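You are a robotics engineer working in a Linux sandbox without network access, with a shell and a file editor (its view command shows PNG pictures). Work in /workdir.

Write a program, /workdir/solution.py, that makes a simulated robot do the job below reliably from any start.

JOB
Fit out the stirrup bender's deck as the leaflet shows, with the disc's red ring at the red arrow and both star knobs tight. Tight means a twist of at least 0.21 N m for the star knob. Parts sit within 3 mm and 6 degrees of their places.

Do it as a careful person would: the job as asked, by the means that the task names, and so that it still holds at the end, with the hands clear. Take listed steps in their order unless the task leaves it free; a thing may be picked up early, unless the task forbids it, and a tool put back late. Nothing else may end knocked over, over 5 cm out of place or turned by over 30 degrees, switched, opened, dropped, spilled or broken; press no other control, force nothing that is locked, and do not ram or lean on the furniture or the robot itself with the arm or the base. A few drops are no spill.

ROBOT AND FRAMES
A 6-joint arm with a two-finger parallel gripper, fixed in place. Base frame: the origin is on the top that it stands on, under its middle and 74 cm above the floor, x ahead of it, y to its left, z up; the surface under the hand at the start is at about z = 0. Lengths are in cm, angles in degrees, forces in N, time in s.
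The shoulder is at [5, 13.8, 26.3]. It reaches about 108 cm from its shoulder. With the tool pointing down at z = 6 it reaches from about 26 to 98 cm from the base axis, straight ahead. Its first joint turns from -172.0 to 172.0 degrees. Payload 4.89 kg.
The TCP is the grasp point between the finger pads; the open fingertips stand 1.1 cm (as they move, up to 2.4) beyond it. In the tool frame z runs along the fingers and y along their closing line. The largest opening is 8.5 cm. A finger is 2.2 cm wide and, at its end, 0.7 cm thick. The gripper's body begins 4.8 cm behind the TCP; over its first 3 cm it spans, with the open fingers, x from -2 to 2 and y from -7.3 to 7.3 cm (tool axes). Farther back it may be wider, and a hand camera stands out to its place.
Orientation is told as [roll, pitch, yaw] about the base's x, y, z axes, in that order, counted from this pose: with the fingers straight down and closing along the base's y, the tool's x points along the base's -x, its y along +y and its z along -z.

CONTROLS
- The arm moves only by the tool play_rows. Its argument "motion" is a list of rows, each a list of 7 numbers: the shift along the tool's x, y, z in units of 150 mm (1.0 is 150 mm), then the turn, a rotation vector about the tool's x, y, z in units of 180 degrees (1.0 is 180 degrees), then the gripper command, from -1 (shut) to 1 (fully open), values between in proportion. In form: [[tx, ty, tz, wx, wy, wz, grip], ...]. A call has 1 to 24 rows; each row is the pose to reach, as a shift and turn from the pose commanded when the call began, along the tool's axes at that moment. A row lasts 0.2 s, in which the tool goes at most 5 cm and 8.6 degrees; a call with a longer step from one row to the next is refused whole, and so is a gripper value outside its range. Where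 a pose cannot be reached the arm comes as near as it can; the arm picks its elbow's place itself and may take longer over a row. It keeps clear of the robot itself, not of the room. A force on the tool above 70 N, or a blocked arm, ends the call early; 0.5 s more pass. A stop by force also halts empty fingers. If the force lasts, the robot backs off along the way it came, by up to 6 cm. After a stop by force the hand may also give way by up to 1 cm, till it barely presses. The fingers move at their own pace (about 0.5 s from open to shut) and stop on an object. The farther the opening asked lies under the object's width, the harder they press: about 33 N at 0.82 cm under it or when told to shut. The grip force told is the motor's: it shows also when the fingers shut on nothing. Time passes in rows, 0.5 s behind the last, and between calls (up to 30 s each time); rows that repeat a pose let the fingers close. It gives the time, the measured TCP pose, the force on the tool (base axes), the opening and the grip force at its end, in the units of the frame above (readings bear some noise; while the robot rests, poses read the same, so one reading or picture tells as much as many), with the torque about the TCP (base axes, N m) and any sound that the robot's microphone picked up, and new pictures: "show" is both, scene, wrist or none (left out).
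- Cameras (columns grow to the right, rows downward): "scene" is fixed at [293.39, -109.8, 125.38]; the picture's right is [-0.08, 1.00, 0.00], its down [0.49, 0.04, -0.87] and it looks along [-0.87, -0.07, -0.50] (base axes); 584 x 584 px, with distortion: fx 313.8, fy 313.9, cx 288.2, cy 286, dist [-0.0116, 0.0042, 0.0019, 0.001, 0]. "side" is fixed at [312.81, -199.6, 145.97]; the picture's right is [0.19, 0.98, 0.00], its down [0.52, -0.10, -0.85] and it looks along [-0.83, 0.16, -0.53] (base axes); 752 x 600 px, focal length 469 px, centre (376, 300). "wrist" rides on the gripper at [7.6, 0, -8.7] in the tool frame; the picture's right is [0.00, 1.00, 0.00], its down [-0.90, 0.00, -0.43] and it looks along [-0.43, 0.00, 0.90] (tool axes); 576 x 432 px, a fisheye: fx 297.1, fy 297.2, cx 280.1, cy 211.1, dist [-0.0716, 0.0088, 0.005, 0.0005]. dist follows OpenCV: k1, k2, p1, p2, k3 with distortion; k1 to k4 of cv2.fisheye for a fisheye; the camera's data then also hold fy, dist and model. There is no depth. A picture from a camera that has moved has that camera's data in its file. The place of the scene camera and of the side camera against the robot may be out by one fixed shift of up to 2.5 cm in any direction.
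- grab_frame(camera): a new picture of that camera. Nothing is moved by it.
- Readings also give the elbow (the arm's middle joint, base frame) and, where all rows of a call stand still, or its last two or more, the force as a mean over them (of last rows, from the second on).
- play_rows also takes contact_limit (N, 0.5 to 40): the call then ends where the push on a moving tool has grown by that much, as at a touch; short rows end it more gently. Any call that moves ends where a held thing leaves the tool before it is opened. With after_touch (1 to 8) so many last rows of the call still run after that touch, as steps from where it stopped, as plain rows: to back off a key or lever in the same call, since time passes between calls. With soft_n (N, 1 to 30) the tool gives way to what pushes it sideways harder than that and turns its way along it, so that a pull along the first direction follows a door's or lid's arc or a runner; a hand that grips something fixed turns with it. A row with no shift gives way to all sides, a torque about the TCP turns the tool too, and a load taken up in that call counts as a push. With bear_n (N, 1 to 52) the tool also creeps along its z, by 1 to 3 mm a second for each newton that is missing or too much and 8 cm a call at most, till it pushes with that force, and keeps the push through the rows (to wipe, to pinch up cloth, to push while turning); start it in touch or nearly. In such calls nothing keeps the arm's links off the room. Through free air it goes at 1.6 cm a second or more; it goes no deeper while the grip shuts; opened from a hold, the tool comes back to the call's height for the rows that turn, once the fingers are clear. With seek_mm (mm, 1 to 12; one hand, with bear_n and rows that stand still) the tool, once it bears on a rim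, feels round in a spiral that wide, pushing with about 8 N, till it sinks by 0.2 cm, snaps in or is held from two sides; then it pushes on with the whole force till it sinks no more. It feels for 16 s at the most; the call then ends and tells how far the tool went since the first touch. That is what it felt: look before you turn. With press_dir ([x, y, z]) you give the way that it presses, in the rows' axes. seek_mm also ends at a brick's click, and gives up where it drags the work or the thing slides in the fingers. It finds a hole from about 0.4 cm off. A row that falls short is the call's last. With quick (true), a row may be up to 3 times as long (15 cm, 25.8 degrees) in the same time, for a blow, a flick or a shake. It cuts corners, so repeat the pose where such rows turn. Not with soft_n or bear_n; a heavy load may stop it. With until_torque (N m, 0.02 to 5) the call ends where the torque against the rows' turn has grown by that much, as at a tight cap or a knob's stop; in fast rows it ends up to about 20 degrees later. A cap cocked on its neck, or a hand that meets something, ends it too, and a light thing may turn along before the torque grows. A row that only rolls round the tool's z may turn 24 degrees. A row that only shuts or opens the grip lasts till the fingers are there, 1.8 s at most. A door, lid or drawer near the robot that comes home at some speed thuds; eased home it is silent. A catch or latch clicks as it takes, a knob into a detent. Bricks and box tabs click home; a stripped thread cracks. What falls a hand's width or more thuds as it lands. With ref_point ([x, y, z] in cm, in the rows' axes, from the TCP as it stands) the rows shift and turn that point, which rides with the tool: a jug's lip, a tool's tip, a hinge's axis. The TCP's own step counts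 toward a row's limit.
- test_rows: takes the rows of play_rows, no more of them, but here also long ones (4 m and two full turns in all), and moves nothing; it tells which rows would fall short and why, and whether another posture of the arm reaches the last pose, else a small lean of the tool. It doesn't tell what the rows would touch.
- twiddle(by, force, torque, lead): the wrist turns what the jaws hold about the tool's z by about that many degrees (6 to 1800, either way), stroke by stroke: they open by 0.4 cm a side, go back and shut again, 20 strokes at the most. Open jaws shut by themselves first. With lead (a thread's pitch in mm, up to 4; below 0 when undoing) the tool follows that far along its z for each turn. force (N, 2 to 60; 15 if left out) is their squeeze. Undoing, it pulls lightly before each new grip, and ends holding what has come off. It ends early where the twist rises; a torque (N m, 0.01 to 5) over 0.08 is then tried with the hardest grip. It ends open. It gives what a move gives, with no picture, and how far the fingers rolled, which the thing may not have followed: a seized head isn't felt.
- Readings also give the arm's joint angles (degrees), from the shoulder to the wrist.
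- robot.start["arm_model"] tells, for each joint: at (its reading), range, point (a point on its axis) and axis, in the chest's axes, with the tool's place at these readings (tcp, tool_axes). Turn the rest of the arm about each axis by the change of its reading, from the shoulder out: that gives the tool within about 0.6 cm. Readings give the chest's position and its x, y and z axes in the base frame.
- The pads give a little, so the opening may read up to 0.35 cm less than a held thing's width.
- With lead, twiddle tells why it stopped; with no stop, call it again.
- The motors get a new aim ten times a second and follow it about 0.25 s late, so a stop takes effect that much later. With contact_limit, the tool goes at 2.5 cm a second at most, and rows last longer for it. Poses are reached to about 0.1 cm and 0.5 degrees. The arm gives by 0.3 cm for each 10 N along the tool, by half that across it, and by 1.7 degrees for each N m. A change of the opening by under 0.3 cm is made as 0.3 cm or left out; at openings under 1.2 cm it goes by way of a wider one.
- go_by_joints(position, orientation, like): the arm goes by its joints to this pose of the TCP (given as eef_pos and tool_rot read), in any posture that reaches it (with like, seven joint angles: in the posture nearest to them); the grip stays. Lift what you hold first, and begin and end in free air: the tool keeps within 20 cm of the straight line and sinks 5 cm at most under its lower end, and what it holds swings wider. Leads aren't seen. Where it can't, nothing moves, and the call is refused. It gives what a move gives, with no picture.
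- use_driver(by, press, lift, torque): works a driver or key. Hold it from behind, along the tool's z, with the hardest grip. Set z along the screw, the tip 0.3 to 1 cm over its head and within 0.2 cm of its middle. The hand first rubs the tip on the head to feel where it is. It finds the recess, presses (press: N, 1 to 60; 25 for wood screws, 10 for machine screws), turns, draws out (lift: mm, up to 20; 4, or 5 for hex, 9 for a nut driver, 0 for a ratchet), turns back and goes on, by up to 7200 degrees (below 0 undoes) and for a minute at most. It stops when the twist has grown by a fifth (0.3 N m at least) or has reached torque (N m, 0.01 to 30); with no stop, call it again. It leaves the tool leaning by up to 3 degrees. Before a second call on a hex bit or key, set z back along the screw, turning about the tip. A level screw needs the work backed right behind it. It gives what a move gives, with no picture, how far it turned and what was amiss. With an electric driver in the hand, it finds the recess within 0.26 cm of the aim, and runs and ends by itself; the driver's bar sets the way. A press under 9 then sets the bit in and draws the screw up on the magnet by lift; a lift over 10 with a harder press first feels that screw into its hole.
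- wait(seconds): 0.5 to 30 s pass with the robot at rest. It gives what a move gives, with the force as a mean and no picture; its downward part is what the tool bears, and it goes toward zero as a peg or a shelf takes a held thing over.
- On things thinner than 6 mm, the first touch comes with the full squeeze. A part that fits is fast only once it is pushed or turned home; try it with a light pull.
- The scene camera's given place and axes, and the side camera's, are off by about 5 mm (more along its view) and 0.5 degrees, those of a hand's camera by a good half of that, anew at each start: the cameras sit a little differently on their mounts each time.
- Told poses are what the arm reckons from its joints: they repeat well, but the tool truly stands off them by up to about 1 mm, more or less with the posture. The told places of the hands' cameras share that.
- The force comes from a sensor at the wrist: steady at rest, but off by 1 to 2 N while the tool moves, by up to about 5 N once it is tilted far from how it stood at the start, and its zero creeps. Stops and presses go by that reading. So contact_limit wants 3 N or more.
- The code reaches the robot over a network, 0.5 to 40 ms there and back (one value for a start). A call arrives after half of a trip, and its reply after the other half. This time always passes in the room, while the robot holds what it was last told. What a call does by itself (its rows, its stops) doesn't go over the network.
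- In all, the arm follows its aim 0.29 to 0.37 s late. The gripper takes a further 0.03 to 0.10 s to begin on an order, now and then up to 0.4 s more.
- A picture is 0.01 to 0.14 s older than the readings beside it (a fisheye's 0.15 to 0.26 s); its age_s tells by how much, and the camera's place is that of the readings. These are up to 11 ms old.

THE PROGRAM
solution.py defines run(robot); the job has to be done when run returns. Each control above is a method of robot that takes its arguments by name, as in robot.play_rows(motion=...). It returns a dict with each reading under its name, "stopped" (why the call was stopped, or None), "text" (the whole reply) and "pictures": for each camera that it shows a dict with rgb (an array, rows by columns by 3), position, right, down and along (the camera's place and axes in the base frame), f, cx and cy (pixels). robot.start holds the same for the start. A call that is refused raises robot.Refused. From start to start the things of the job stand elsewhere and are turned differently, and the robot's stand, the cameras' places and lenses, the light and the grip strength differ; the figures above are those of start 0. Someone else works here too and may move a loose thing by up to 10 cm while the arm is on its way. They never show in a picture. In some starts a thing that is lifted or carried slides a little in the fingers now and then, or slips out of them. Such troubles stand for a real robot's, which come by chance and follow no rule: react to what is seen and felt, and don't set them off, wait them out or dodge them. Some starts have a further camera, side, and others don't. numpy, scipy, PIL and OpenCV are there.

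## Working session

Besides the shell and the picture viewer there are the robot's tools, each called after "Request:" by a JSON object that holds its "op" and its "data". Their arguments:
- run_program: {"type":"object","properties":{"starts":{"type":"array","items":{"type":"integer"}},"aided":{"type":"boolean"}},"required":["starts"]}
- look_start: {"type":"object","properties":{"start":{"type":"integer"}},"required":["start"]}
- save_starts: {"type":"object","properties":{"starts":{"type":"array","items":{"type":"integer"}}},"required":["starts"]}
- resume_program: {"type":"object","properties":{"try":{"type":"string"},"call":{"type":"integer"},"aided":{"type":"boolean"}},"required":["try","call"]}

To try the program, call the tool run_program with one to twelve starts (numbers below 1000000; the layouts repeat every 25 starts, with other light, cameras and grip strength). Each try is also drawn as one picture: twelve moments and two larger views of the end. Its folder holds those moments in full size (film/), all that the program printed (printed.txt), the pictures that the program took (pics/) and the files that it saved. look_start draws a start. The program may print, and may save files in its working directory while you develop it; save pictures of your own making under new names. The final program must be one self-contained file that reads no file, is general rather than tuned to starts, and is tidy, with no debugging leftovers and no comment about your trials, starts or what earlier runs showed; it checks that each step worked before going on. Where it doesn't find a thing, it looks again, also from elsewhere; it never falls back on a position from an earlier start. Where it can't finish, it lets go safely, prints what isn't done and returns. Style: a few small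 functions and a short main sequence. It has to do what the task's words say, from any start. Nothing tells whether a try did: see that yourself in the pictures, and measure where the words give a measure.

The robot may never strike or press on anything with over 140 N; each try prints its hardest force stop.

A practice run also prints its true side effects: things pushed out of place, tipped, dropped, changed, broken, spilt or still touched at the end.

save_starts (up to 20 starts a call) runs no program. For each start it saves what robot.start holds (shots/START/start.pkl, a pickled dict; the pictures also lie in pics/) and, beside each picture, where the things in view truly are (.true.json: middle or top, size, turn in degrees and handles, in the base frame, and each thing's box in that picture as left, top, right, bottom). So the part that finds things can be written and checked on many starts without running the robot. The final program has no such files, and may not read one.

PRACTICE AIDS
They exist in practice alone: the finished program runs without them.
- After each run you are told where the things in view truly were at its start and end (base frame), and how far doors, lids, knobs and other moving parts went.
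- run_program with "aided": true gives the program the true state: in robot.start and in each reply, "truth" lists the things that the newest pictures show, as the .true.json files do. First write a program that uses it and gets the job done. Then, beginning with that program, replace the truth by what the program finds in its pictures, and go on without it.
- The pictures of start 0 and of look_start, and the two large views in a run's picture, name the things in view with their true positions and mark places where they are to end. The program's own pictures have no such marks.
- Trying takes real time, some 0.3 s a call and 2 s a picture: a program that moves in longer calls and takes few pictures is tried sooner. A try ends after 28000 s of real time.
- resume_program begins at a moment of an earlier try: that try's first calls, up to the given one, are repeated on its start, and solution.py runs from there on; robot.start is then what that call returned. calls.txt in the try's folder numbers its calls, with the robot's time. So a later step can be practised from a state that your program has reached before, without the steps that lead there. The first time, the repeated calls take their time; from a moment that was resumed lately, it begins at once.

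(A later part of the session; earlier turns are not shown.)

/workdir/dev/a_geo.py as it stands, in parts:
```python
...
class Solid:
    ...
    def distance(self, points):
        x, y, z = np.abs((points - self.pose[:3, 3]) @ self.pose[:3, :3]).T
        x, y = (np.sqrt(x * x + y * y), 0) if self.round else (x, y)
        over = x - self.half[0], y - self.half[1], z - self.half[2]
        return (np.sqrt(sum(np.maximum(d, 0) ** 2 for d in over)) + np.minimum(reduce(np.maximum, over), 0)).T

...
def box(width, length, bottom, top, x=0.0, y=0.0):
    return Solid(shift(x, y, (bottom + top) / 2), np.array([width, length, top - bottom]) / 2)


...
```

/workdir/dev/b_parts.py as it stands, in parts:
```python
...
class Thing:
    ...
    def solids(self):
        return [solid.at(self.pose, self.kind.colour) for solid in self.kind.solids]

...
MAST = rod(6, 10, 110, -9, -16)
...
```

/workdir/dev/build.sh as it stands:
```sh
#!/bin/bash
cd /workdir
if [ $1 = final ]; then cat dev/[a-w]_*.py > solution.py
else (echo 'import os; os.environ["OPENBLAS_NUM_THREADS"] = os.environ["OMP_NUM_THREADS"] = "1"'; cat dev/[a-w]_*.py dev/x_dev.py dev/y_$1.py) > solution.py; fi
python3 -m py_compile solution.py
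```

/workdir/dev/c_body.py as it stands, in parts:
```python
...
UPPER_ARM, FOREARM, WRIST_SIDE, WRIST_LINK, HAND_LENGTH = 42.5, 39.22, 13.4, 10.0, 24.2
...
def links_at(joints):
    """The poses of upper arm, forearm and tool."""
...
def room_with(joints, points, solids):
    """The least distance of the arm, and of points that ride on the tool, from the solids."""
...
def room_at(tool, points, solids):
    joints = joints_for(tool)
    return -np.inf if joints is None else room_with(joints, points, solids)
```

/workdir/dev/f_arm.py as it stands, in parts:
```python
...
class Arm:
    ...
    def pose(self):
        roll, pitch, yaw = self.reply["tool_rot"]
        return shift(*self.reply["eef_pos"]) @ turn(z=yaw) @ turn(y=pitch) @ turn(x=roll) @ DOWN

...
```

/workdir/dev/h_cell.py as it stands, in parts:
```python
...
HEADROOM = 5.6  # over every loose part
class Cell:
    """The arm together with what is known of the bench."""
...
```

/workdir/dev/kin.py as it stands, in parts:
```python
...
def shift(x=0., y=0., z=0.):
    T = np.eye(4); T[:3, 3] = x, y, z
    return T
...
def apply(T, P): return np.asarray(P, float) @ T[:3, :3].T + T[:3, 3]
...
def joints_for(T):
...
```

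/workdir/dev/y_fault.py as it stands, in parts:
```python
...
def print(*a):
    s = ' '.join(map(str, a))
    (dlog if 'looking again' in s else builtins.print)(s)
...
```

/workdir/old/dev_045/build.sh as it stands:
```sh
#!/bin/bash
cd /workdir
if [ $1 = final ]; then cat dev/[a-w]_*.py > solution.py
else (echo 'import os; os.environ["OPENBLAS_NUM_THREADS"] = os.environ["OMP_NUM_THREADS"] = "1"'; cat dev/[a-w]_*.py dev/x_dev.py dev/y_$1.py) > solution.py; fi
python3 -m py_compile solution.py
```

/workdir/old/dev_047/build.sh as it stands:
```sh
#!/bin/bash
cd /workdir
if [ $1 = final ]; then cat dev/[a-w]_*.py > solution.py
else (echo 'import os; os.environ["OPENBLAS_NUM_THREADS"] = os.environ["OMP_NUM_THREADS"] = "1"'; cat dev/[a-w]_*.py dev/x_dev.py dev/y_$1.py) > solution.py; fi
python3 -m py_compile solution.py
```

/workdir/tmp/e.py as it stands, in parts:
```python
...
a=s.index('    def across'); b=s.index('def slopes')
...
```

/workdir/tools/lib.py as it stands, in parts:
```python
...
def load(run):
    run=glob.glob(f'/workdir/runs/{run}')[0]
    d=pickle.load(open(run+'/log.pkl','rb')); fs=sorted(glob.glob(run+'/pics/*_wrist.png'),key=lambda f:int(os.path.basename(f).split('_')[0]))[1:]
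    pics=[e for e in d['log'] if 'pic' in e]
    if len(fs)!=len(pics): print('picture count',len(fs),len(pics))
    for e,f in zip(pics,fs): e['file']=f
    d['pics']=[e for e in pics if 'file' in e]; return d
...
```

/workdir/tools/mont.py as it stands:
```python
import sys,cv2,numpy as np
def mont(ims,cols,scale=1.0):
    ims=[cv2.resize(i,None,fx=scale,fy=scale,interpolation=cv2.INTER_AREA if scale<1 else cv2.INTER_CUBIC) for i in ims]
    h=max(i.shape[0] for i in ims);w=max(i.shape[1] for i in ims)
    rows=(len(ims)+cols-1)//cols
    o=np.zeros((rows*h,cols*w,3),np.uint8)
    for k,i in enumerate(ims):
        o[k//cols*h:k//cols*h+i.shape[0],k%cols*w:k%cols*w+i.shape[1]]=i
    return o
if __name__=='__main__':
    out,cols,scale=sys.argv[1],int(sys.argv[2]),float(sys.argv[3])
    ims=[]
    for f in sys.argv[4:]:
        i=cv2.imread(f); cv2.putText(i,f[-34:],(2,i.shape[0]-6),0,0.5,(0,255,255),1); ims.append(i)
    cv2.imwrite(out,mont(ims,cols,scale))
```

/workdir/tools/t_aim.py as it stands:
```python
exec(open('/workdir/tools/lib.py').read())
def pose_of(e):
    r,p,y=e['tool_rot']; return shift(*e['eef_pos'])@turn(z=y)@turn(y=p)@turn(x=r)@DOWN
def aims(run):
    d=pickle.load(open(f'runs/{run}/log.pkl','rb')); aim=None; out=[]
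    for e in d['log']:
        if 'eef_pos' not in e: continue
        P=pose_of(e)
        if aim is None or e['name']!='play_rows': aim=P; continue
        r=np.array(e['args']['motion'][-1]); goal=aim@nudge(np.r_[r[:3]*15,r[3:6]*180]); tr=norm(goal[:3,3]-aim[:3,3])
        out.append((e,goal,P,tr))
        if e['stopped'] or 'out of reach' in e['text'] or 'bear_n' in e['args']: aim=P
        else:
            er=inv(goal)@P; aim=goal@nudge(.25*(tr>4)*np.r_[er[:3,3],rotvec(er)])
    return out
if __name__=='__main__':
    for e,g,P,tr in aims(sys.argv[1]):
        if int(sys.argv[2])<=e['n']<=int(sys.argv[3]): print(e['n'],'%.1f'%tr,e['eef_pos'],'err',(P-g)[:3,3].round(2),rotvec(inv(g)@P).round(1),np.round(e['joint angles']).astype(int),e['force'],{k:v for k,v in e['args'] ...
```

```bash
cd /workdir && dev/build.sh final; for r in 330 355 367; do echo == $r; grep -E "rake_out|plan_rake" runs/048_start$r/dev.txt | grep -v plan_rake | cut -c1-110; done; tail -4 runs/048_start367/dev.txt | cut -c1-120; python3 - <<'E' | cut -c1-170
import sys; sys.argv=['x']
exec(open('/workdir/tools/t_aim.py').read().split("if __name__")[0])
for r in ('048_start330',):
    A=aims(r)
    for i,(e,g,P,tr) in enumerate(A):
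        if e['args'].get('contact_limit')==10:
            for e,g,P,tr in A[i:i+5]: print(e['n'],'%.1f'%tr,e['eef_pos'],e['tool_rot'],'err',(P-g)[:3,3].round(2),e['force'],e['finger_gap'],(e['stopped'] or '')[:18])
            print()
E
sed -n '/^def rake_tips/,/^def rake_frames/p' dev/k_grasp.py
```

```text
== 330
[163] rake_out pin bar@[-43.11 -2.11 0.81]t0 RAISED stopped in row 13: the force on the tool changed by as muc
== 355
[183] rake_out pin bar@[-43.1 -2.09 0.79]t0 -> True 52s
== 367
[190] rake_out pin bar@[-35.21 -7.99 0.8 ]t0 -> True 48s
[287] is_seated pin bar@[7.6 0. 3.8]t0 -> True share 0.74 off 0.04 views 1 0s
[297] is_seated bending disc@[ 0. -0. 3.98]t0 -> True share 0.79 off 0.03 views 3 0s
[297] is_seated pin bar@[-7.6 -0. 3.8]t0 -> True share 0.84 off 0.04 views 3 0s
[297] is_seated pin bar@[7.6 0. 3.8]t0 -> True share 0.86 off 0.03 views 3 0s
162 1.5 [5.71, 15.89, 3.81] [0.1, 34.8, 106.9] err [-0.02 -0.    0.01] [0.7, -1.0, 4.1] 1.52 
163 9.6 [4.16, 20.9, 3.89] [0.3, 35.3, 107.1] err [ 1.24 -4.17  0.1 ] [-1.0, 0.0, 5.5] 1.52 stopped in row 13:
164 1.5 [4.14, 20.82, 5.26] [0.2, 35.0, 107.1] err [-0.02 -0.08 -0.13] [0.0, -1.7, 0.1] 1.52 
165 8.2 [2.79, 25.3, 11.91] [0.2, 35.0, 107.1] err [-0.03 -0.13 -0.15] [-0.4, -1.7, 0.3] 1.52 
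166 0.0 [2.84, 25.36, 11.89] [0.2, 35.0, 107.1] err [ 0.02 -0.04 -0.13] [0.3, -2.1, 0.5] 8.51 

def rake_tips(thing, frame, on_top):
    """Fingertip poses behind a thing, or on its top, for drawing it along a frame's x axis."""
    x, _, z = apply(inv(frame), thing.points).T
    front, _, height = apply(inv(frame), thing.solids[0].edges()).max(0)
    top = shift(max(0.0, front - 1.15), 0, height - min(0.5, 0.9 * np.ptp(z)))
    for slant in range(20, 61, 5):
        behind = shift((x - (z - z.min()) * np.tan(np.radians(slant))).min() - 0.4, 0, z.min() + 0.15)
        yield frame @ (top if on_top else behind) @ turn(y=slant) @ shift(-1.1)
    if on_top:
        yield frame @ top @ shift(0.6)


def rake_frames(thing, square):
```

```bash
cd /workdir && python3 - <<'E' | cut -c1-600
exec(open('/workdir/tools/lib.py').read())
d=load('048_start367')
print([(e['n'],len(e.get('truth') or [])) for e in d['pics']][-40:])
cv2.imwrite('/tmp/a.png',mont([cv2.imread(e['file']) for e in d['pics'][-3:]],3,0.7))
E
cut -c1-130 runs/048_start367/dev.txt | sed -n '20,32p'
```

```text
[(112, 9), (117, 9), (124, 9), (127, 13), (134, 14), (138, 11), (143, 11), (150, 14), (154, 15), (161, 16), (165, 7), (178, 13), (181, 15), (184, 10), (187, 8), (190, 15), (193, 13), (198, 7), (205, 7), (208, 14), (216, 15), (220, 7), (225, 7), (232, 8), (239, 15), (242, 13), (245, 15), (249, 8), (252, 7), (255, 6), (258, 6), (261, 8), (264, 7), (269, 10), (276, 9), (279, 16), (287, 0), (291, 0), (294, 0), (297, 0)]
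[66] survey -> 53s
[69] locate thrust washer@[-21.35 15.63 1.39]t0 -> thrust washer@[-21.38 15.63 1.39]t0 true-est [-0.04 -0. 0.02] tilt 0 10s
[69] plan_move thrust washer@[-21.38 15.63 1.39]t0 -> grasp(l0 w4.6 c0) 1s
[80] pick_up thrust washer@[-21.38 15.63 1.39]t0 grasp(l0 w4.6 c0) RAISED stopped in row 5: the held thing left the tool; the comm
[83] free_hand -> 2s
[109] find thrust washer True -> thrust washer@[-21.8 15.62 1.38]t0 true-est [-0.02 0.01 0.02] tilt 0 7s
[109] search_near thrust washer@[-21.41 15.59 6.52]t0 -> 17s
[112] locate thrust washer@[-21.8 15.62 1.38]t0 -> thrust washer@[-21.8 15.63 1.38]t0 true-est [-0.02 -0.01 0.02] tilt 0 4s
[112] plan_move thrust washer@[-21.8 15.63 1.38]t0 -> grasp(l0 w4.6 c0) 1s
[124] check_hold -> thrust washer@[-21.81 15.58 9.35]t0 true-est [-0.01 0.05 0.06] tilt 0 1s
[124] pick_up thrust washer@[-21.8 15.63 1.38]t0 grasp(l0 w4.6 c0) -> 11s
[127] check_hold -> thrust washer@[-0.01 -0.02 7.45]t0 true-est [-0.02 0.04 0.05] tilt 0 1s
[130] lower 1.30 -> thrust washer@[0.01 0.01 3.17]t0 10s
```

View /tmp/a.png

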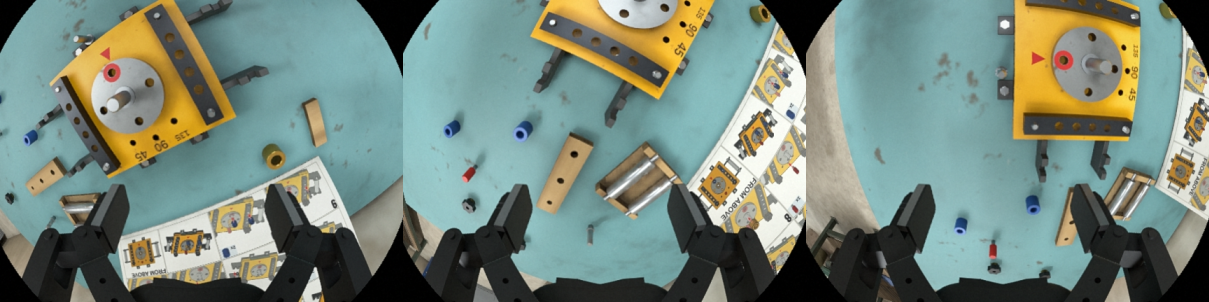

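```bash
cd /workdir && cmp solution.py old/solution_047.py && echo same; grep -n -i -E "start [0-9]|trial|earlier|debug|layout" solution.py
```

```text
same
```

Request:
{"op": "run_program", "data": {"starts": [362,363,364,365,366,392,368,369,370,371,372,374]}}

```text
start 362: the program ran to its end; ended at 2 s after 2 calls; force stops 0; side effects: none; picture: runs/049_start362/film.png
truly, at the start (base frame, cm): bending disc middle [15.0, -29.7, 2.5], turned -16.0 degrees; centre sleeve middle [40.1, -42.4, 1.3], turned 155.0 degrees; angle stop peg middle [42.8, -58.8, 2.2], turned -144.0 degrees; small pin bar middle [42.5, -18.6, 0.8], turned -114.0 degrees; collar pin middle [18.3, -70.1, 2.4], turned -12.0 degrees; pin roller middle [48.0, -60.4, 1.3], turned 38.0 degrees; feed roller middle [40.3, -82.3, 1.8], turned -13.0 degrees; small pin bar middle [27.3, -6.7, 0.8], turned -48.0 degrees; pin roller middle [27.6, -68.1, 1.3], turned -156.0 degrees; feed roller middle [45.1, -83.4, 1.8], turned -13.0 degrees; star knob middle [13.2, -86.5, 1.1], turned 136.0 degrees; star knob middle [26.0, -96.3, 1.1], turned -3.0 degrees
truly, at the end (base frame, cm): bending disc middle [15.0, -29.7, 2.5], turned -16.0 degrees; centre sleeve middle [40.1, -42.4, 1.3], turned 155.0 degrees; angle stop peg middle [42.8, -58.8, 2.2], turned -144.0 degrees; small pin bar middle [42.5, -18.6, 0.8], turned -114.0 degrees; collar pin middle [18.3, -70.1, 2.4], turned -12.0 degrees; pin roller middle [48.0, -60.4, 1.3], turned 38.0 degrees; feed roller middle [40.3, -82.3, 1.8], turned -13.0 degrees; small pin bar middle [27.3, -6.7, 0.8], turned -48.0 degrees; pin roller middle [27.6, -68.1, 1.3], turned -156.0 degrees; feed roller middle [45.1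, -83.4, 1.8], turned -13.0 degrees; star knob middle [13.2, -86.5, 1.1], turned 136.0 degrees; star knob middle [26.0, -96.3, 1.1], turned -3.0 degrees
Stopped: the deck is out of reach. Not fitted: thrust washer, bending disc, pin bar, pin bar, star knob, star knob, feed roller, feed roller, stop peg, centre sleeve, collar pin, collar pin, pin roller, pin roller

start 363: the program ran to its end; ended at 1501 s after 813 calls; force stops 0; side effects: none; picture: runs/049_start363/film.png
truly, at the start (base frame, cm): thrust washer middle [52.3, 12.4, 1.4], turned -73.0 degrees; bending disc middle [33.2, -0.6, 2.5], turned 51.0 degrees; centre sleeve middle [61.7, 3.2, 1.3], turned 124.0 degrees; small pin bar middle [31.4, 16.6, 0.8], turned -37.0 degrees; collar pin middle [48.9, -26.7, 2.4], turned -74.0 degrees; pin roller middle [58.9, -53.7, 1.3], turned 178.0 degrees; feed roller middle [75.3, -21.9, 1.8], turned 44.0 degrees; small pin bar middle [12.3, 23.2, 0.8], turned 74.0 degrees; collar pin middle [65.1, -0.7, 2.4], turned -161.0 degrees; pin roller middle [81.1, -31.6, 1.3], turned 39.0 degrees; feed roller middle [78.8, -18.4, 1.8], turned 44.0 degrees; star knob middle [91.5, -20.8, 1.1], turned -27.0 degrees; star knob middle [78.9, -46.6, 1.1], turned 54.0 degrees
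truly, at the end (base frame, cm): bending disc middle [50.6, -11.6, 5.9], turned -45.0 degrees; centre sleeve middle [50.6, -11.7, 6.1], turned 105.0 degrees; angle stop peg middle [55.1, -7.1, 3.7], turned -145.0 degrees; small pin bar middle [55.9, -17.0, 3.8], turned -45.0 degrees; collar pin middle [42.9, -8.6, 5.9], turned -59.0 degrees; pin roller middle [48.3, -14.0, 6.1], turned -93.0 degrees; feed roller middle [60.3, -21.3, 3.6], turned 135.0 degrees; small pin bar middle [45.2, -6.3, 3.8], turned 135.0 degrees; collar pin middle [48.3, -14.0, 5.9], turned -102.0 degrees; pin roller middle [42.9, -8.5, 6.1], turned 69.0 degrees; feed roller middle [41.0, -1.9, 3.6], turned 135.0 degrees; star knob middle [60.3, -12.7, 5.7], turned -134.0 degrees; star knob middle [49.6, -1.9, 5.7], turned 67.0 degrees; pin holder middle [71.8, -28.6, 0.8], turned -45.0 degrees; roller rest middle [77.0, -20.2, 1.0], turned -46.0 degrees; washer rest middle [52.3, 12.4, 0.6], turned -73.0 degrees
stop peg: stopped in row 7: the held thing left the tool; the commanded pose is now the measured one; looking again
stop peg: the stop peg lies otherwise than it seemed; looking again
stop peg: the stop peg lies otherwise than it seemed; looking again
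stop peg: the stop peg lies otherwise than it seemed; looking again
stop peg: the stop peg lies otherwise than it seemed; looking again
stop peg: the fingers met something on the way to the stop peg; looking again
The deck is fitted out and both knobs are tight.

start 364: the program ran to its end; ended at 1147 s after 522 calls; force stops 0; side effects: none; picture: runs/049_start364/film.png
truly, at the start (base frame, cm): thrust washer middle [36.4, -13.8, 1.4], turned -82.0 degrees; bending disc middle [23.3, -20.5, 2.5], turned 16.0 degrees; centre sleeve middle [47.4, -6.2, 1.3], turned 113.0 degrees; angle stop peg middle [84.0, -57.5, 2.2], turned 23.0 degrees; small pin bar middle [29.9, -5.7, 0.8], turned -34.0 degrees; collar pin middle [69.9, -31.3, 2.4], turned -175.0 degrees; pin roller middle [61.2, -17.0, 1.3], turned 23.0 degrees; feed roller middle [78.0, -37.7, 1.8], turned 59.0 degrees; small pin bar middle [28.5, 20.0, 0.8], turned 50.0 degrees; collar pin middle [71.0, -50.8, 2.4], turned -112.0 degrees; feed roller middle [80.6, -33.4, 1.8], turned 59.0 degrees; star knob middle [85.5, -43.5, 1.1], turned 157.0 degrees; bending deck leaflet middle [70.0, 3.1, 13.3], turned -43.0 degrees; washer rest middle [36.4, -13.8, 0.6], turned -82.0 degrees
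truly, at the end (base frame, cm): bending disc middle [50.5, -25.8, 5.9], turned -45.0 degrees; centre sleeve middle [50.6, -25.8, 6.1], turned 99.0 degrees; angle stop peg middle [55.1, -21.3, 3.7], turned 98.0 degrees; small pin bar middle [55.9, -31.2, 3.8], turned 135.0 degrees; collar pin middle [42.9, -22.8, 5.9], turned -176.0 degrees; pin roller middle [42.9, -22.8, 6.1], turned 6.0 degrees; feed roller middle [40.8, -16.1, 3.6], turned -45.0 degrees; small pin bar middle [45.2, -20.5, 3.8], turned -45.0 degrees; collar pin middle [48.2, -28.1, 5.9], turned 159.0 degrees; pin roller middle [48.3, -28.1, 6.1], turned 19.0 degrees; feed roller middle [60.2, -35.6, 3.6], turned -45.0 degrees; star knob middle [60.3, -26.8, 5.7], turned 132.0 degrees; star knob middle [49.6, -16.1, 5.7], turned -128.0 degrees; pin holder middle [71.8, -42.8, 0.8], turned -45.0 degrees; washer rest middle [36.4, -13.8, 0.6], turned -82.0 degrees; roller rest middle [79.2, -35.6, 1.0], turned -31.0 degrees
pin bar: the pin bar lies otherwise than it seemed; looking again
The deck is fitted out and both knobs are tight.

start 365: the program ran to its end; ended at 986 s after 446 calls; force stops 0; side effects: none; picture: runs/049_start365/film.png
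truly, at the start (base frame, cm): thrust washer middle [19.3, 37.8, 1.4], turned 20.0 degrees; bending disc middle [23.6, 21.6, 2.5], turned 54.0 degrees; centre sleeve middle [33.9, 41.1, 1.3], turned 40.0 degrees; angle stop peg middle [61.2, 11.6, 2.2], turned 154.0 degrees; small pin bar middle [10.1, 47.6, 0.8], turned 161.0 degrees; collar pin middle [55.8, 46.8, 2.4], turned 122.0 degrees; pin roller middle [53.8, 11.7, 1.3], turned -72.0 degrees; feed roller middle [70.2, 41.1, 1.8], turned 83.0 degrees; small pin bar middle [26.5, 39.0, 0.8], turned 1.0 degrees; pin roller middle [49.2, 44.8, 1.3], turned 137.0 degrees; feed roller middle [70.8, 46.1, 1.8], turned 83.0 degrees; star knob middle [68.8, 8.2, 1.1], turned 171.0 degrees; star knob middle [84.7, 10.7, 1.1], turned 121.0 degrees
truly, at the end (base frame, cm): bending disc middle [44.0, 27.5, 5.9], turned 1.0 degrees; centre sleeve middle [44.0, 27.5, 6.1], turned 10.0 degrees; angle stop peg middle [44.0, 33.9, 3.7], turned -131.0 degrees; small pin bar middle [36.4, 27.5, 3.8], turned 180.0 degrees; collar pin middle [44.0, 24.2, 5.9], turned -178.0 degrees; pin roller middle [44.0, 24.2, 6.1], turned 2.0 degrees; feed roller middle [57.7, 27.5, 3.6], turned 180.0 degrees; small pin bar middle [51.6, 27.5, 3.8], turned 0.0 degrees; collar pin middle [36.4, 24.2, 5.9], turned -84.0 degrees; pin roller middle [36.4, 24.2, 6.1], turned 152.0 degrees; feed roller middle [30.3, 27.5, 3.6], turned -180.0 degrees; star knob middle [51.6, 33.7, 5.7], turned -159.0 degrees; star knob middle [36.4, 33.7, 5.7], turned 141.0 degrees; pin holder middle [71.0, 30.5, 0.8], turned 0.0 degrees; roller rest middle [70.5, 43.5, 1.0], turned -7.0 degrees; washer rest middle [19.3, 37.8, 0.6], turned 20.0 degrees
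The deck is fitted out and both knobs are tight.

start 366: the program ran to its end; ended at 1071 s after 448 calls; force stops 0; side effects: none; picture: runs/049_start366/film.png
truly, at the start (base frame, cm): thrust washer middle [26.3, 28.4, 1.4], turned -35.0 degrees; bending disc middle [38.1, 12.2, 2.5], turned 54.0 degrees; centre sleeve middle [5.9, 39.0, 1.3], turned 53.0 degrees; angle stop peg middle [94.6, 28.8, 2.2], turned -83.0 degrees; small pin bar middle [15.5, 27.6, 0.8], turned -36.0 degrees; collar pin middle [45.6, 40.7, 2.4], turned -80.0 degrees; pin roller middle [93.7, 20.3, 1.3], turned -29.0 degrees; feed roller middle [79.1, 39.5, 1.8], turned 98.0 degrees; small pin bar middle [24.4, 53.0, 0.8], turned 60.0 degrees; collar pin middle [102.1, 29.9, 2.4], turned 73.0 degrees; pin roller middle [89.0, 41.6, 1.3], turned -80.0 degrees; feed roller middle [78.5, 44.5, 1.8], turned 98.0 degrees; star knob middle [80.5, 1.9, 1.1], turned 36.0 degrees; bending deck leaflet middle [57.5, 62.6, 13.3], turned 0.0 degrees
truly, at the end (base frame, cm): bending disc middle [54.0, 27.5, 5.9], turned 0.0 degrees; centre sleeve middle [54.0, 27.5, 6.1], turned -4.0 degrees; angle stop peg middle [54.0, 33.9, 3.7], turned -23.0 degrees; small pin bar middle [61.6, 27.5, 3.8], turned 0.0 degrees; collar pin middle [46.4, 24.2, 5.9], turned -96.0 degrees; pin roller middle [46.4, 24.1, 6.1], turned 16.0 degrees; feed roller middle [40.3, 27.4, 3.6], turned 180.0 degrees; small pin bar middle [46.4, 27.5, 3.8], turned -180.0 degrees; collar pin middle [54.0, 24.2, 5.9], turned 148.0 degrees; pin roller middle [54.0, 24.1, 6.1], turned -6.0 degrees; feed roller middle [67.7, 27.4, 3.6], turned 180.0 degrees; star knob middle [46.4, 33.7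, 5.7], turned 58.0 degrees; star knob middle [61.6, 33.7, 5.7], turned 92.0 degrees; pin holder middle [81.0, 30.5, 0.8], turned 0.0 degrees; roller rest middle [78.8, 42.0, 1.0], turned 8.0 degrees; washer rest middle [26.3, 28.4, 0.6], turned -35.0 degrees
The deck is fitted out and both knobs are tight.

start 392: the program ran to its end; ended at 1203 s after 526 calls; force stops 0; side effects: none; picture: runs/049_start392/film.png
truly, at the start (base frame, cm): thrust washer middle [17.6, 38.1, 1.4], turned 2.0 degrees; bending disc middle [34.1, 1.2, 2.5], turned -158.0 degrees; centre sleeve middle [26.1, 39.6, 1.3], turned -98.0 degrees; angle stop peg middle [72.4, 11.0, 2.2], turned 152.0 degrees; small pin bar middle [3.8, 14.5, 0.8], turned -99.0 degrees; collar pin middle [74.1, 34.5, 2.4], turned -48.0 degrees; pin roller middle [66.8, 5.2, 1.3], turned 110.0 degrees; feed roller middle [60.7, 34.3, 1.8], turned 74.0 degrees; small pin bar middle [2.9, 41.9, 0.8], turned 102.0 degrees; collar pin middle [40.9, 12.5, 2.4], turned 80.0 degrees; pin roller middle [61.3, 17.7, 1.3], turned -14.0 degrees; feed roller middle [62.1, 39.1, 1.8], turned 74.0 degrees; star knob middle [86.8, 23.6, 1.1], turned 137.0 degrees; roller rest middle [61.4, 36.6, 1.0], turned -16.0 degrees; pin holder middle [66.0, 25.5, 0.8], turned 0.0 degrees; bending deck leaflet middle [39.2, 54.0, 13.3], turned 1.0 degrees
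truly, at the end (base frame, cm): bending disc middle [39.0, 22.5, 5.9], turned 0.0 degrees; centre sleeve middle [39.0, 22.5, 6.1], turned -128.0 degrees; angle stop peg middle [39.0, 28.9, 3.7], turned -135.0 degrees; small pin bar middle [31.4, 22.5, 3.8], turned 180.0 degrees; collar pin middle [31.4, 19.2, 5.9], turned -47.0 degrees; pin roller middle [39.0, 19.1, 6.1], turned -162.0 degrees; feed roller middle [25.3, 22.4, 3.6], turned 180.0 degrees; small pin bar middle [46.6, 22.5, 3.8], turned -180.0 degrees; collar pin middle [39.0, 19.2, 5.9], turned -100.0 degrees; pin roller middle [31.4, 19.2, 6.1], turned 30.0 degrees; feed roller middle [52.7, 22.5, 3.6], turned 180.0 degrees; star knob middle [46.6, 28.7, 5.7], turned 130.0 degrees; star knob middle [31.4, 28.7, 5.7], turned 147.0 degrees; pin holder middle [66.0, 25.5, 0.8], turned 0.0 degrees; roller rest middle [61.4, 36.7, 1.0], turned -17.0 degrees; bending deck leaflet middle [39.2, 54.0, 13.3], turned 1.0 degrees
pin bar: stopped in row 18: the force on the tool changed by as much as was asked; the commanded pose now lies on the row's line, as far along as the tool got; looking again
The deck is fitted out and both knobs are tight.

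start 368: the program ran to its end; ended at 1033 s after 482 calls; force stops 0; side effects: none; picture: runs/049_start368/film.png
truly, at the start (base frame, cm): thrust washer middle [33.0, 11.8, 1.4], turned -50.0 degrees; bending disc middle [26.3, -15.8, 2.5], turned -116.0 degrees; centre sleeve middle [44.7, 11.8, 1.3], turned 116.0 degrees; angle stop peg middle [51.7, -24.9, 2.2], turned -173.0 degrees; small pin bar middle [10.9, 20.6, 0.8], turned -13.0 degrees; collar pin middle [61.9, -1.6, 2.4], turned 159.0 degrees; pin roller middle [38.0, -17.7, 1.3], turned 23.0 degrees; feed roller middle [67.9, -12.3, 1.8], turned 41.0 degrees; small pin bar middle [27.1, 42.5, 0.8], turned 97.0 degrees; collar pin middle [50.9, -28.8, 2.4], turned -142.0 degrees; pin roller middle [59.1, -6.8, 1.3], turned 31.0 degrees; feed roller middle [71.6, -9.0, 1.8], turned 41.0 degrees; star knob middle [82.8, -15.4, 1.1], turned -45.0 degrees; star knob middle [64.3, -35.0, 1.1], turned 57.0 degrees; pin holder middle [64.7, -21.6, 0.8], turned -45.0 degrees; roller rest middle [69.7, -10.7, 1.0], turned -49.0 degrees
truly, at the end (base frame, cm): thrust washer middle [43.5, -4.6, 3.2], turned -95.0 degrees; bending disc middle [43.5, -4.6, 5.9], turned -45.0 degrees; centre sleeve middle [43.5, -4.6, 6.1], turned 72.0 degrees; angle stop peg middle [48.0, -0.1, 3.7], turned -96.0 degrees; small pin bar middle [48.9, -10.0, 3.8], turned -45.0 degrees; collar pin middle [41.1, -6.9, 5.9], turned -141.0 degrees; pin roller middle [41.1, -6.9, 6.1], turned 158.0 degrees; feed roller middle [33.8, 5.0, 3.6], turned 135.0 degrees; small pin bar middle [38.1, 0.8, 3.8], turned 135.0 degrees; collar pin middle [35.8, -1.5, 5.9], turned -126.0 degrees; pin roller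 middle [35.8, -1.5, 6.1], turned 1.0 degrees; feed roller middle [53.2, -14.2, 3.6], turned 135.0 degrees; star knob middle [42.5, 5.2, 5.7], turned -59.0 degrees; star knob middle [53.2, -5.6, 5.7], turned 55.0 degrees; pin holder middle [64.7, -21.6, 0.8], turned -45.0 degrees; roller rest middle [69.7, -10.7, 1.0], turned -49.0 degrees
pin bar: the pin bar is no longer where it was; looking again
The deck is fitted out and both knobs are tight.

start 369: the program ran to its end; ended at 1064 s after 477 calls; force stops 0; side effects: none; picture: runs/049_start369/film.png
truly, at the start (base frame, cm): bending disc middle [19.5, 17.4, 2.5], turned 79.0 degrees; centre sleeve middle [29.8, 18.1, 1.3], turned 96.0 degrees; angle stop peg middle [80.9, 19.2, 2.2], turned -130.0 degrees; small pin bar middle [-4.5, 44.6, 0.8], turned -128.0 degrees; collar pin middle [49.1, 40.9, 2.4], turned 21.0 degrees; pin roller middle [53.8, 8.0, 1.3], turned 107.0 degrees; feed roller middle [60.1, 38.7, 1.8], turned 112.0 degrees; small pin bar middle [10.5, 32.8, 0.8], turned -121.0 degrees; pin roller middle [41.8, 13.3, 1.3], turned 108.0 degrees; feed roller middle [58.2, 43.3, 1.8], turned 112.0 degrees; star knob middle [71.1, 13.4, 1.1], turned -114.0 degrees; star knob middle [73.4, 19.7, 1.1], turned -180.0 degrees
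truly, at the end (base frame, cm): bending disc middle [44.0, 27.5, 5.9], turned 0.0 degrees; centre sleeve middle [44.1, 27.5, 6.1], turned 53.0 degrees; angle stop peg middle [44.0, 33.9, 3.7], turned -56.0 degrees; small pin bar middle [36.4, 27.5, 3.8], turned 180.0 degrees; collar pin middle [36.4, 24.2, 5.9], turned 7.0 degrees; pin roller middle [36.3, 24.2, 6.1], turned 152.0 degrees; feed roller middle [30.3, 27.5, 3.6], turned 180.0 degrees; small pin bar middle [51.6, 27.5, 3.8], turned 0.0 degrees; collar pin middle [44.0, 24.2, 5.9], turned -36.0 degrees; pin roller middle [44.0, 24.2, 6.1], turned -176.0 degrees; feed roller middle [57.7, 27.6, 3.6], turned 180.0 degrees; star knob middle [51.6, 33.7, 5.7], turned -106.0 degrees; star knob middle [36.4, 33.7, 5.7], turned -165.0 degrees; pin holder middle [71.0, 30.5, 0.8], turned 0.0 degrees; roller rest middle [59.2, 41.1, 1.0], turned 22.0 degrees; washer rest middle [23.9, 42.0, 0.6], turned -23.0 degrees
The deck is fitted out and both knobs are tight.

start 370: the program ran to its end; ended at 1180 s after 525 calls; force stops 0; side effects: none; picture: runs/049_start370/film.png
truly, at the start (base frame, cm): thrust washer middle [10.6, 34.1, 1.4], turned 3.0 degrees; bending disc middle [8.6, 18.3, 2.5], turned 58.0 degrees; centre sleeve middle [47.2, 39.6, 1.3], turned -148.0 degrees; small pin bar middle [12.3, 45.3, 0.8], turned -65.0 degrees; collar pin middle [34.8, 9.8, 2.4], turned 84.0 degrees; pin roller middle [42.6, 10.4, 1.3], turned 46.0 degrees; feed roller middle [60.2, 40.9, 1.8], turned 107.0 degrees; small pin bar middle [-15.2, 42.4, 0.8], turned 114.0 degrees; pin roller middle [49.2, 46.1, 1.3], turned 25.0 degrees; feed roller middle [58.7, 45.6, 1.8], turned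 107.0 degrees; star knob middle [51.5, 19.1, 1.1], turned 128.0 degrees; bending deck leaflet middle [36.8, 60.9, 13.3], turned 0.0 degrees; washer rest middle [10.6, 34.1, 0.6], turned 3.0 degrees; roller rest middle [59.5, 43.2, 1.0], turned 17.0 degrees
truly, at the end (base frame, cm): bending disc middle [34.0, 27.5, 5.9], turned 0.0 degrees; centre sleeve middle [34.0, 27.6, 6.1], turned -137.0 degrees; angle stop peg middle [34.0, 33.9, 3.7], turned 43.0 degrees; small pin bar middle [41.6, 27.5, 3.8], turned 0.0 degrees; collar pin middle [26.4, 24.2, 5.9], turned 127.0 degrees; pin roller middle [34.0, 24.2, 6.1], turned 121.0 degrees; feed roller middle [47.7, 27.4, 3.6], turned 180.0 degrees; small pin bar middle [26.4, 27.5, 3.8], turned 180.0 degrees; collar pin middle [34.0, 24.2, 5.9], turned 108.0 degrees; pin roller middle [26.4, 24.2, 6.1], turned 39.0 degrees; feed roller middle [20.3, 27.4, 3.6], turned -180.0 degrees; star knob middle [41.6, 33.7, 5.7], turned 153.0 degrees; star knob middle [26.4, 33.7, 5.7], turned -19.0 degrees; pin holder middle [61.0, 30.5, 0.8], turned 0.0 degrees; roller rest middle [59.5, 43.2, 1.0], turned 17.0 degrees; washer rest middle [10.6, 34.1, 0.6], turned 3.0 degrees
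The deck is fitted out and both knobs are tight.

start 371: the program ran to its end; ended at 1061 s after 447 calls; force stops 0; side effects: none; picture: runs/049_start371/film.png
truly, at the start (base frame, cm): thrust washer middle [25.5, 22.8, 1.4], turned 23.0 degrees; bending disc middle [36.3, 5.6, 2.5], turned 59.0 degrees; centre sleeve middle [16.6, 50.5, 1.3], turned -110.0 degrees; angle stop peg middle [66.3, 23.5, 2.2], turned 9.0 degrees; small pin bar middle [15.3, 29.8, 0.8], turned 3.0 degrees; collar pin middle [42.3, 47.3, 2.4], turned 123.0 degrees; pin roller middle [86.7, 27.5, 1.3], turned -29.0 degrees; feed roller middle [57.4, 39.9, 1.8], turned 62.0 degrees; small pin bar middle [1.3, 24.7, 0.8], turned 15.0 degrees; collar pin middle [69.6, 36.1, 2.4], turned 102.0 degrees; pin roller middle [47.4, 15.8, 1.3], turned -124.0 degrees; feed roller middle [59.8, 44.3, 1.8], turned 62.0 degrees; star knob middle [72.4, 19.9, 1.1], turned 134.0 degrees; star knob middle [85.1, 35.7, 1.1], turned -101.0 degrees; roller rest middle [58.5, 42.0, 1.0], turned -28.0 degrees; pin holder middle [71.0, 30.5, 0.8], turned 0.0 degrees
truly, at the end (base frame, cm): bending disc middle [44.0, 27.5, 5.9], turned 0.0 degrees; centre sleeve middle [44.0, 27.5, 6.1], turned -153.0 degrees; angle stop peg middle [44.0, 33.9, 3.7], turned 68.0 degrees; small pin bar middle [51.6, 27.5, 3.8], turned 0.0 degrees; collar pin middle [44.0, 24.2, 5.9], turned 168.0 degrees; pin roller middle [44.0, 24.2, 6.1], turned 30.0 degrees; feed roller middle [57.7, 27.5, 3.6], turned 180.0 degrees; small pin bar middle [36.4, 27.5, 3.8], turned 0.0 degrees; collar pin middle [36.4, 24.2, 5.9], turned 103.0 degrees; pin roller middle [36.5, 24.2, 6.1], turned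 -154.0 degrees; feed roller middle [30.3, 27.5, 3.6], turned 180.0 degrees; star knob middle [51.6, 33.7, 5.7], turned 150.0 degrees; star knob middle [36.4, 33.7, 5.7], turned -97.0 degrees; pin holder middle [71.0, 30.5, 0.8], turned 0.0 degrees; roller rest middle [58.5, 42.0, 1.0], turned -28.0 degrees; washer rest middle [25.5, 22.8, 0.6], turned 23.0 degrees
The deck is fitted out and both knobs are tight.

start 372: the program ran to its end; ended at 3 s after 2 calls; force stops 0; side effects: none; picture: runs/049_start372/film.png
truly, at the start (base frame, cm): thrust washer middle [38.1, -17.5, 1.4], turned -101.0 degrees; bending disc middle [23.3, -19.9, 2.5], turned -90.0 degrees; centre sleeve middle [41.6, -27.3, 1.3], turned -154.0 degrees; small pin bar middle [19.4, -8.9, 0.8], turned -117.0 degrees; collar pin middle [41.1, -46.6, 0.7], turned 92.0 degrees; pin roller middle [34.9, -92.9, 1.3], turned -162.0 degrees; feed roller middle [41.2, -67.9, 1.8], turned 5.0 degrees; small pin bar middle [35.8, -0.4, 0.8], turned 9.0 degrees; pin roller middle [18.0, -62.6, 1.3], turned 125.0 degrees; feed roller middle [46.2, -67.5, 1.8], turned 5.0 degrees; star knob middle [15.3, -79.0, 1.1], turned 163.0 degrees; star knob middle [25.4, -81.2, 1.1], turned -4.0 degrees
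truly, at the end (base frame, cm): thrust washer middle [38.1, -17.5, 1.4], turned -101.0 degrees; bending disc middle [23.3, -19.9, 2.5], turned -90.0 degrees; centre sleeve middle [41.6, -27.3, 1.3], turned -154.0 degrees; angle stop peg middle [36.7, -75.9, 2.2], turned 145.0 degrees; small pin bar middle [19.4, -8.9, 0.8], turned -117.0 degrees; collar pin middle [41.1, -46.6, 0.7], turned 92.0 degrees; pin roller middle [34.9, -92.9, 1.3], turned -162.0 degrees; feed roller middle [41.2, -67.9, 1.8], turned 5.0 degrees; small pin bar middle [35.8, -0.4, 0.8], turned 9.0 degrees; collar pin middle [33.1, -60.6, 2.4], turned -48.0 degrees; pin roller middle [18.0, -62.6, 1.3], turned 125.0 degrees; feed roller middle [46.2, -67.5, 1.8], turned 5.0 degrees; star knob middle [15.3, -79.0, 1.1], turned 163.0 degrees; star knob middle [25.4, -81.2, 1.1], turned -4.0 degrees
Stopped: the deck is not in sight. Not fitted: thrust washer, bending disc, pin bar, pin bar, star knob, star knob, feed roller, feed roller, stop peg, centre sleeve, collar pin, collar pin, pin roller, pin roller

start 374: the program ran to its end; ended at 1127 s after 488 calls; force stops 0; side effects: none; picture: runs/049_start374/film.png
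truly, at the start (base frame, cm): thrust washer middle [34.1, 29.1, 1.4], turned -25.0 degrees; bending disc middle [31.2, 6.4, 2.5], turned -6.0 degrees; centre sleeve middle [40.9, 30.9, 1.3], turned 94.0 degrees; angle stop peg middle [66.9, 30.9, 2.2], turned 32.0 degrees; small pin bar middle [15.6, 40.5, 0.8], turned -37.0 degrees; collar pin middle [58.2, 3.8, 2.4], turned -38.0 degrees; pin roller middle [63.2, 6.7, 1.3], turned 148.0 degrees; feed roller middle [77.2, 27.3, 1.8], turned 101.0 degrees; small pin bar middle [7.8, 18.5, 0.8], turned 19.0 degrees; collar pin middle [69.5, 14.6, 2.4], turned -176.0 degrees; pin roller middle [50.3, 1.9, 1.3], turned 116.0 degrees; feed roller middle [76.2, 32.2, 1.8], turned 101.0 degrees; star knob middle [87.7, 3.7, 1.1], turned -102.0 degrees; star knob middle [89.4, 19.4, 1.1], turned -109.0 degrees; bending deck leaflet middle [45.6, 47.7, 13.3], turned 8.0 degrees; washer rest middle [34.1, 29.1, 0.6], turned -25.0 degrees
truly, at the end (base frame, cm): bending disc middle [49.0, 17.5, 5.9], turned 0.0 degrees; centre sleeve middle [49.0, 17.5, 6.1], turned 46.0 degrees; angle stop peg middle [49.0, 23.9, 3.7], turned 92.0 degrees; small pin bar middle [56.6, 17.6, 3.8], turned 0.0 degrees; collar pin middle [49.0, 14.2, 5.9], turned 67.0 degrees; pin roller middle [41.3, 14.2, 6.1], turned 148.0 degrees; feed roller middle [62.7, 17.5, 3.6], turned 180.0 degrees; small pin bar middle [41.4, 17.5, 3.8], turned 0.0 degrees; collar pin middle [41.4, 14.2, 5.9], turned -176.0 degrees; pin roller middle [49.1, 14.2, 6.1], turned -154.0 degrees; feed roller middle [35.3, 17.6, 3.6], turned 180.0 degrees; star knob middle [56.6, 23.7, 5.7], turned -88.0 degrees; star knob middle [41.4, 23.7, 5.7], turned -118.0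 degrees; pin holder middle [76.0, 20.5, 0.8], turned 0.0 degrees; roller rest middle [76.7, 29.7, 1.0], turned 11.0 degrees; washer rest middle [34.1, 29.1, 0.6], turned -25.0 degrees
The deck is fitted out and both knobs are tight.
```

```bash
cd /workdir; sed -n '1,40p;66,87p' dev/c_body.py
```

```text
# ---------------------------------------------------------------- the robot's build

SHOULDER = np.array([6.0, 0.0, 26.3])
UPPER_ARM, FOREARM, WRIST_SIDE, WRIST_LINK, HAND_LENGTH = 42.5, 39.22, 13.4, 10.0, 24.2
JOINT_LOW, JOINT_HIGH = np.array([[-165, -90, 12, -60, 20, -172], [165, 108, 158, 265, 160, 172]])
RAISED = np.array([0, -5, 105, 100, 90, 0])  # joint angles that hold the hand close in and over the leaflet's height
WIDE = 8.5
CAMERA = shift(7.6, 0, -8.7) @ turn(y=-25.5) @ turn(z=90)


def bearing(points):
    """The direction of points as seen from the first joint's axis."""
    return np.degrees(np.arctan2(points[..., 1], points[..., 0] - SHOULDER[0]))


def joints_for(tool):
    """The six joint angles that give a tool pose with the elbow up; None if it is out of reach."""
    along = tool[:3, 2]
    wrist = tool[:3, 3] - HAND_LENGTH * along - SHOULDER
    with np.errstate(invalid="ignore", divide="ignore"):
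        pan = np.arctan2(wrist[1], wrist[0]) - np.arcsin(WRIST_SIDE / norm(wrist[:2]))
        back = turn(z=-np.degrees(pan))[:3, :3]
        (x, y, z), wrist = (back @ tool[:3, :3]).T, back @ wrist
        pitch = np.arctan2(-z[0], -z[2])
        link = np.array([np.cos(pitch), 0, -np.sin(pitch)])
        out, _, up = wrist - WRIST_LINK * link
        elbow = np.arccos((out ** 2 + up ** 2 - UPPER_ARM ** 2 - FOREARM ** 2) / (2 * UPPER_ARM * FOREARM))
        lift = np.arctan2(out, up) - np.arctan2(FOREARM * np.sin(elbow), UPPER_ARM + FOREARM * np.cos(elbow))
        joints = np.degrees([pan, lift, elbow, lift + elbow - pitch, np.arccos(z[1]), np.arctan2(y @ link, -x @ link)])
    return joints if np.all((JOINT_LOW < joints) & (joints < JOINT_HIGH)) else None


def links_at(joints):
    """The poses of upper arm, forearm and tool."""
    pan, lift, elbow, pitch, sway, roll = joints
    upper = shift(*SHOULDER) @ turn(z=pan) @ turn(y=lift)
    fore = upper @ shift(z=UPPER_ARM) @ turn(y=elbow)
    wrist = fore @ shift(0, WRIST_SIDE, FOREARM) @ turn(y=-pitch) @ shift(WRIST_LINK)
    return upper, fore, wrist @ turn(x=90 - sway) @ shift(z=-HAND_LENGTH) @ turn(z=-roll) @ DOWN

def room_with(joints, points, solids):
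    """The least distance of the arm, and of points that ride on the tool, from the solids."""
    upper, fore, tool = links_at(joints)
    upper_arm = apply(upper, np.linspace((0, 13.8, 0), (0, 13.8, UPPER_ARM), 9))
    forearm = apply(fore, np.linspace((0, 0, 0), (0, 0, FOREARM), 9))
    balls = np.vstack([apply(tool, [(7.8, 0, -10), (0, -3.5, -6.5), (0, 3.5, -6.5)]),  # camera and knuckles
                       apply(tool, np.linspace((0, 0, -11), (0, 0, -26), 4)),
                       apply(fore, [(0, WRIST_SIDE, FOREARM)]), forearm[5:]])
    radii = np.r_[3.5, 2.4, 2.4, [5] * 4, [6.5] * 5]
    meets_itself = (rod(14, -7, UPPER_ARM, 0, 13.8).at(upper).distance(balls) < radii).any()
    if meets_itself or MAST.distance(np.vstack([upper_arm, forearm])).min() < 7.2:
        return -np.inf
    distance = clearance(np.vstack([balls, apply(tool, points)]), solids + STAND_BERTH)
    distance[:len(radii)] = np.minimum(distance[:len(radii)], balls[:, 2]) - radii
    return distance.min()


def room_at(tool, points, solids):
    joints = joints_for(tool)
    return -np.inf if joints is None else room_with(joints, points, solids)
```

Request:
{"op": "save_starts", "data": {"starts": [362,372]}}

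```text
shots/362: start.pkl, pics/000_scene.true.json, pics/000_wrist.true.json, pics/000_side.true.json
shots/372: start.pkl, pics/000_scene.true.json, pics/000_wrist.true.json, pics/000_side.true.json
```

```bash
cd /workdir && cat > tools/t_start.py <<'E'
exec(open('/workdir/tools/lib.py').read())
def mast_gap(j):
    u,f,_=links_at(j)
    return MAST.distance(np.vstack([apply(u,np.linspace((0,13.8,0),(0,13.8,UPPER_ARM),9)),apply(f,np.linspace((0,0,0),(0,0,FOREARM),9))])).min()
R_=[]
for f in sorted(glob.glob('shots/*/start.pkl'),key=lambda f:int(f.split('/')[1])):
    s=pickle.load(open(f,'rb')); n=int(f.split('/')[1])
    class R: start=s
    c=Cell(R); j=c.arm.joints; up=shift(z=max(0,34-c.arm.pose[2,3]))@c.arm.pose; ju=joints_for(up)
    sol=c.solids()+[box(400,400,-50,HEADROOM-1)]
    R_.append((n,s['eef_pos'],s['tool_rot'],j.round(),room_with(j,c.load(),sol),mast_gap(j),room_at(up,c.load(),sol),mast_gap(ju) if ju is not None else np.nan))
print(len(R_)); P=np.array([r[1] for r in R_]); print('radius',np.percentile(norm(P[:,:2],axis=1),[0,5,50,95,100]),'z',np.percentile(P[:,2],[0,5,50,95,100]),'rot',np.abs([r[2] for r in R_]).max(0))
for r in sorted(R_,key=lambda r:r[7])[:8]: print(r[0],r[0]%25,*r[1:4],np.round(r[4:],1))
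E
python3 tools/t_start.py
```

```text
127
radius [43.26 43.9  53.6  63.82 77.62] z [23.64 26.46 30.13 35.78 36.53] rot [0.2 0.2 0.4]
362 12 [-2.42, -55.99, 34.08] [0.0, 0.0, 0.0] [-112.   10.   95.  105.   90. -112.] [-inf  4.8 -inf  4.9]
372 22 [-17.36, -75.65, 23.64] [0.1, 0.1, 0.2] [-117.   45.   58.  103.   90. -117.] [17.9  7.7 -inf  6.9]
112 12 [8.62, -53.77, 26.18] [0.0, 0.0, 0.0] [-102.   10.  107.  117.   90. -102.] [5.9 8.6 5.2 8.5]
130 5 [28.31, 33.53, 27.67] [0.0, 0.1, 0.0] [ 37. -10. 125. 114.  90.  37.] [17.4 11.4 21.5  9.1]
110 10 [23.9, 37.4, 31.73] [0.0, -0.1, 0.0] [ 46. -11. 119. 108.  90.  46.] [20.4 10.9 21.8 10.2]
197 22 [12.7, -61.18, 29.68] [0.0, 0.0, 0.0] [-96.  18.  91. 109.  90. -96.] [13.3 10.2 12.9 10.2]
188 13 [37.27, 21.96, 31.3] [0.0, 0.0, 0.0] [ 15. -16. 123. 107.  90.  15.] [18.8 10.6 20.7 10.2]
107 7 [29.98, 33.84, 27.27] [0.0, -0.1, 0.0] [ 36.  -8. 124. 116.  90.  36.] [17.7 13.  21.8 10.4]
```

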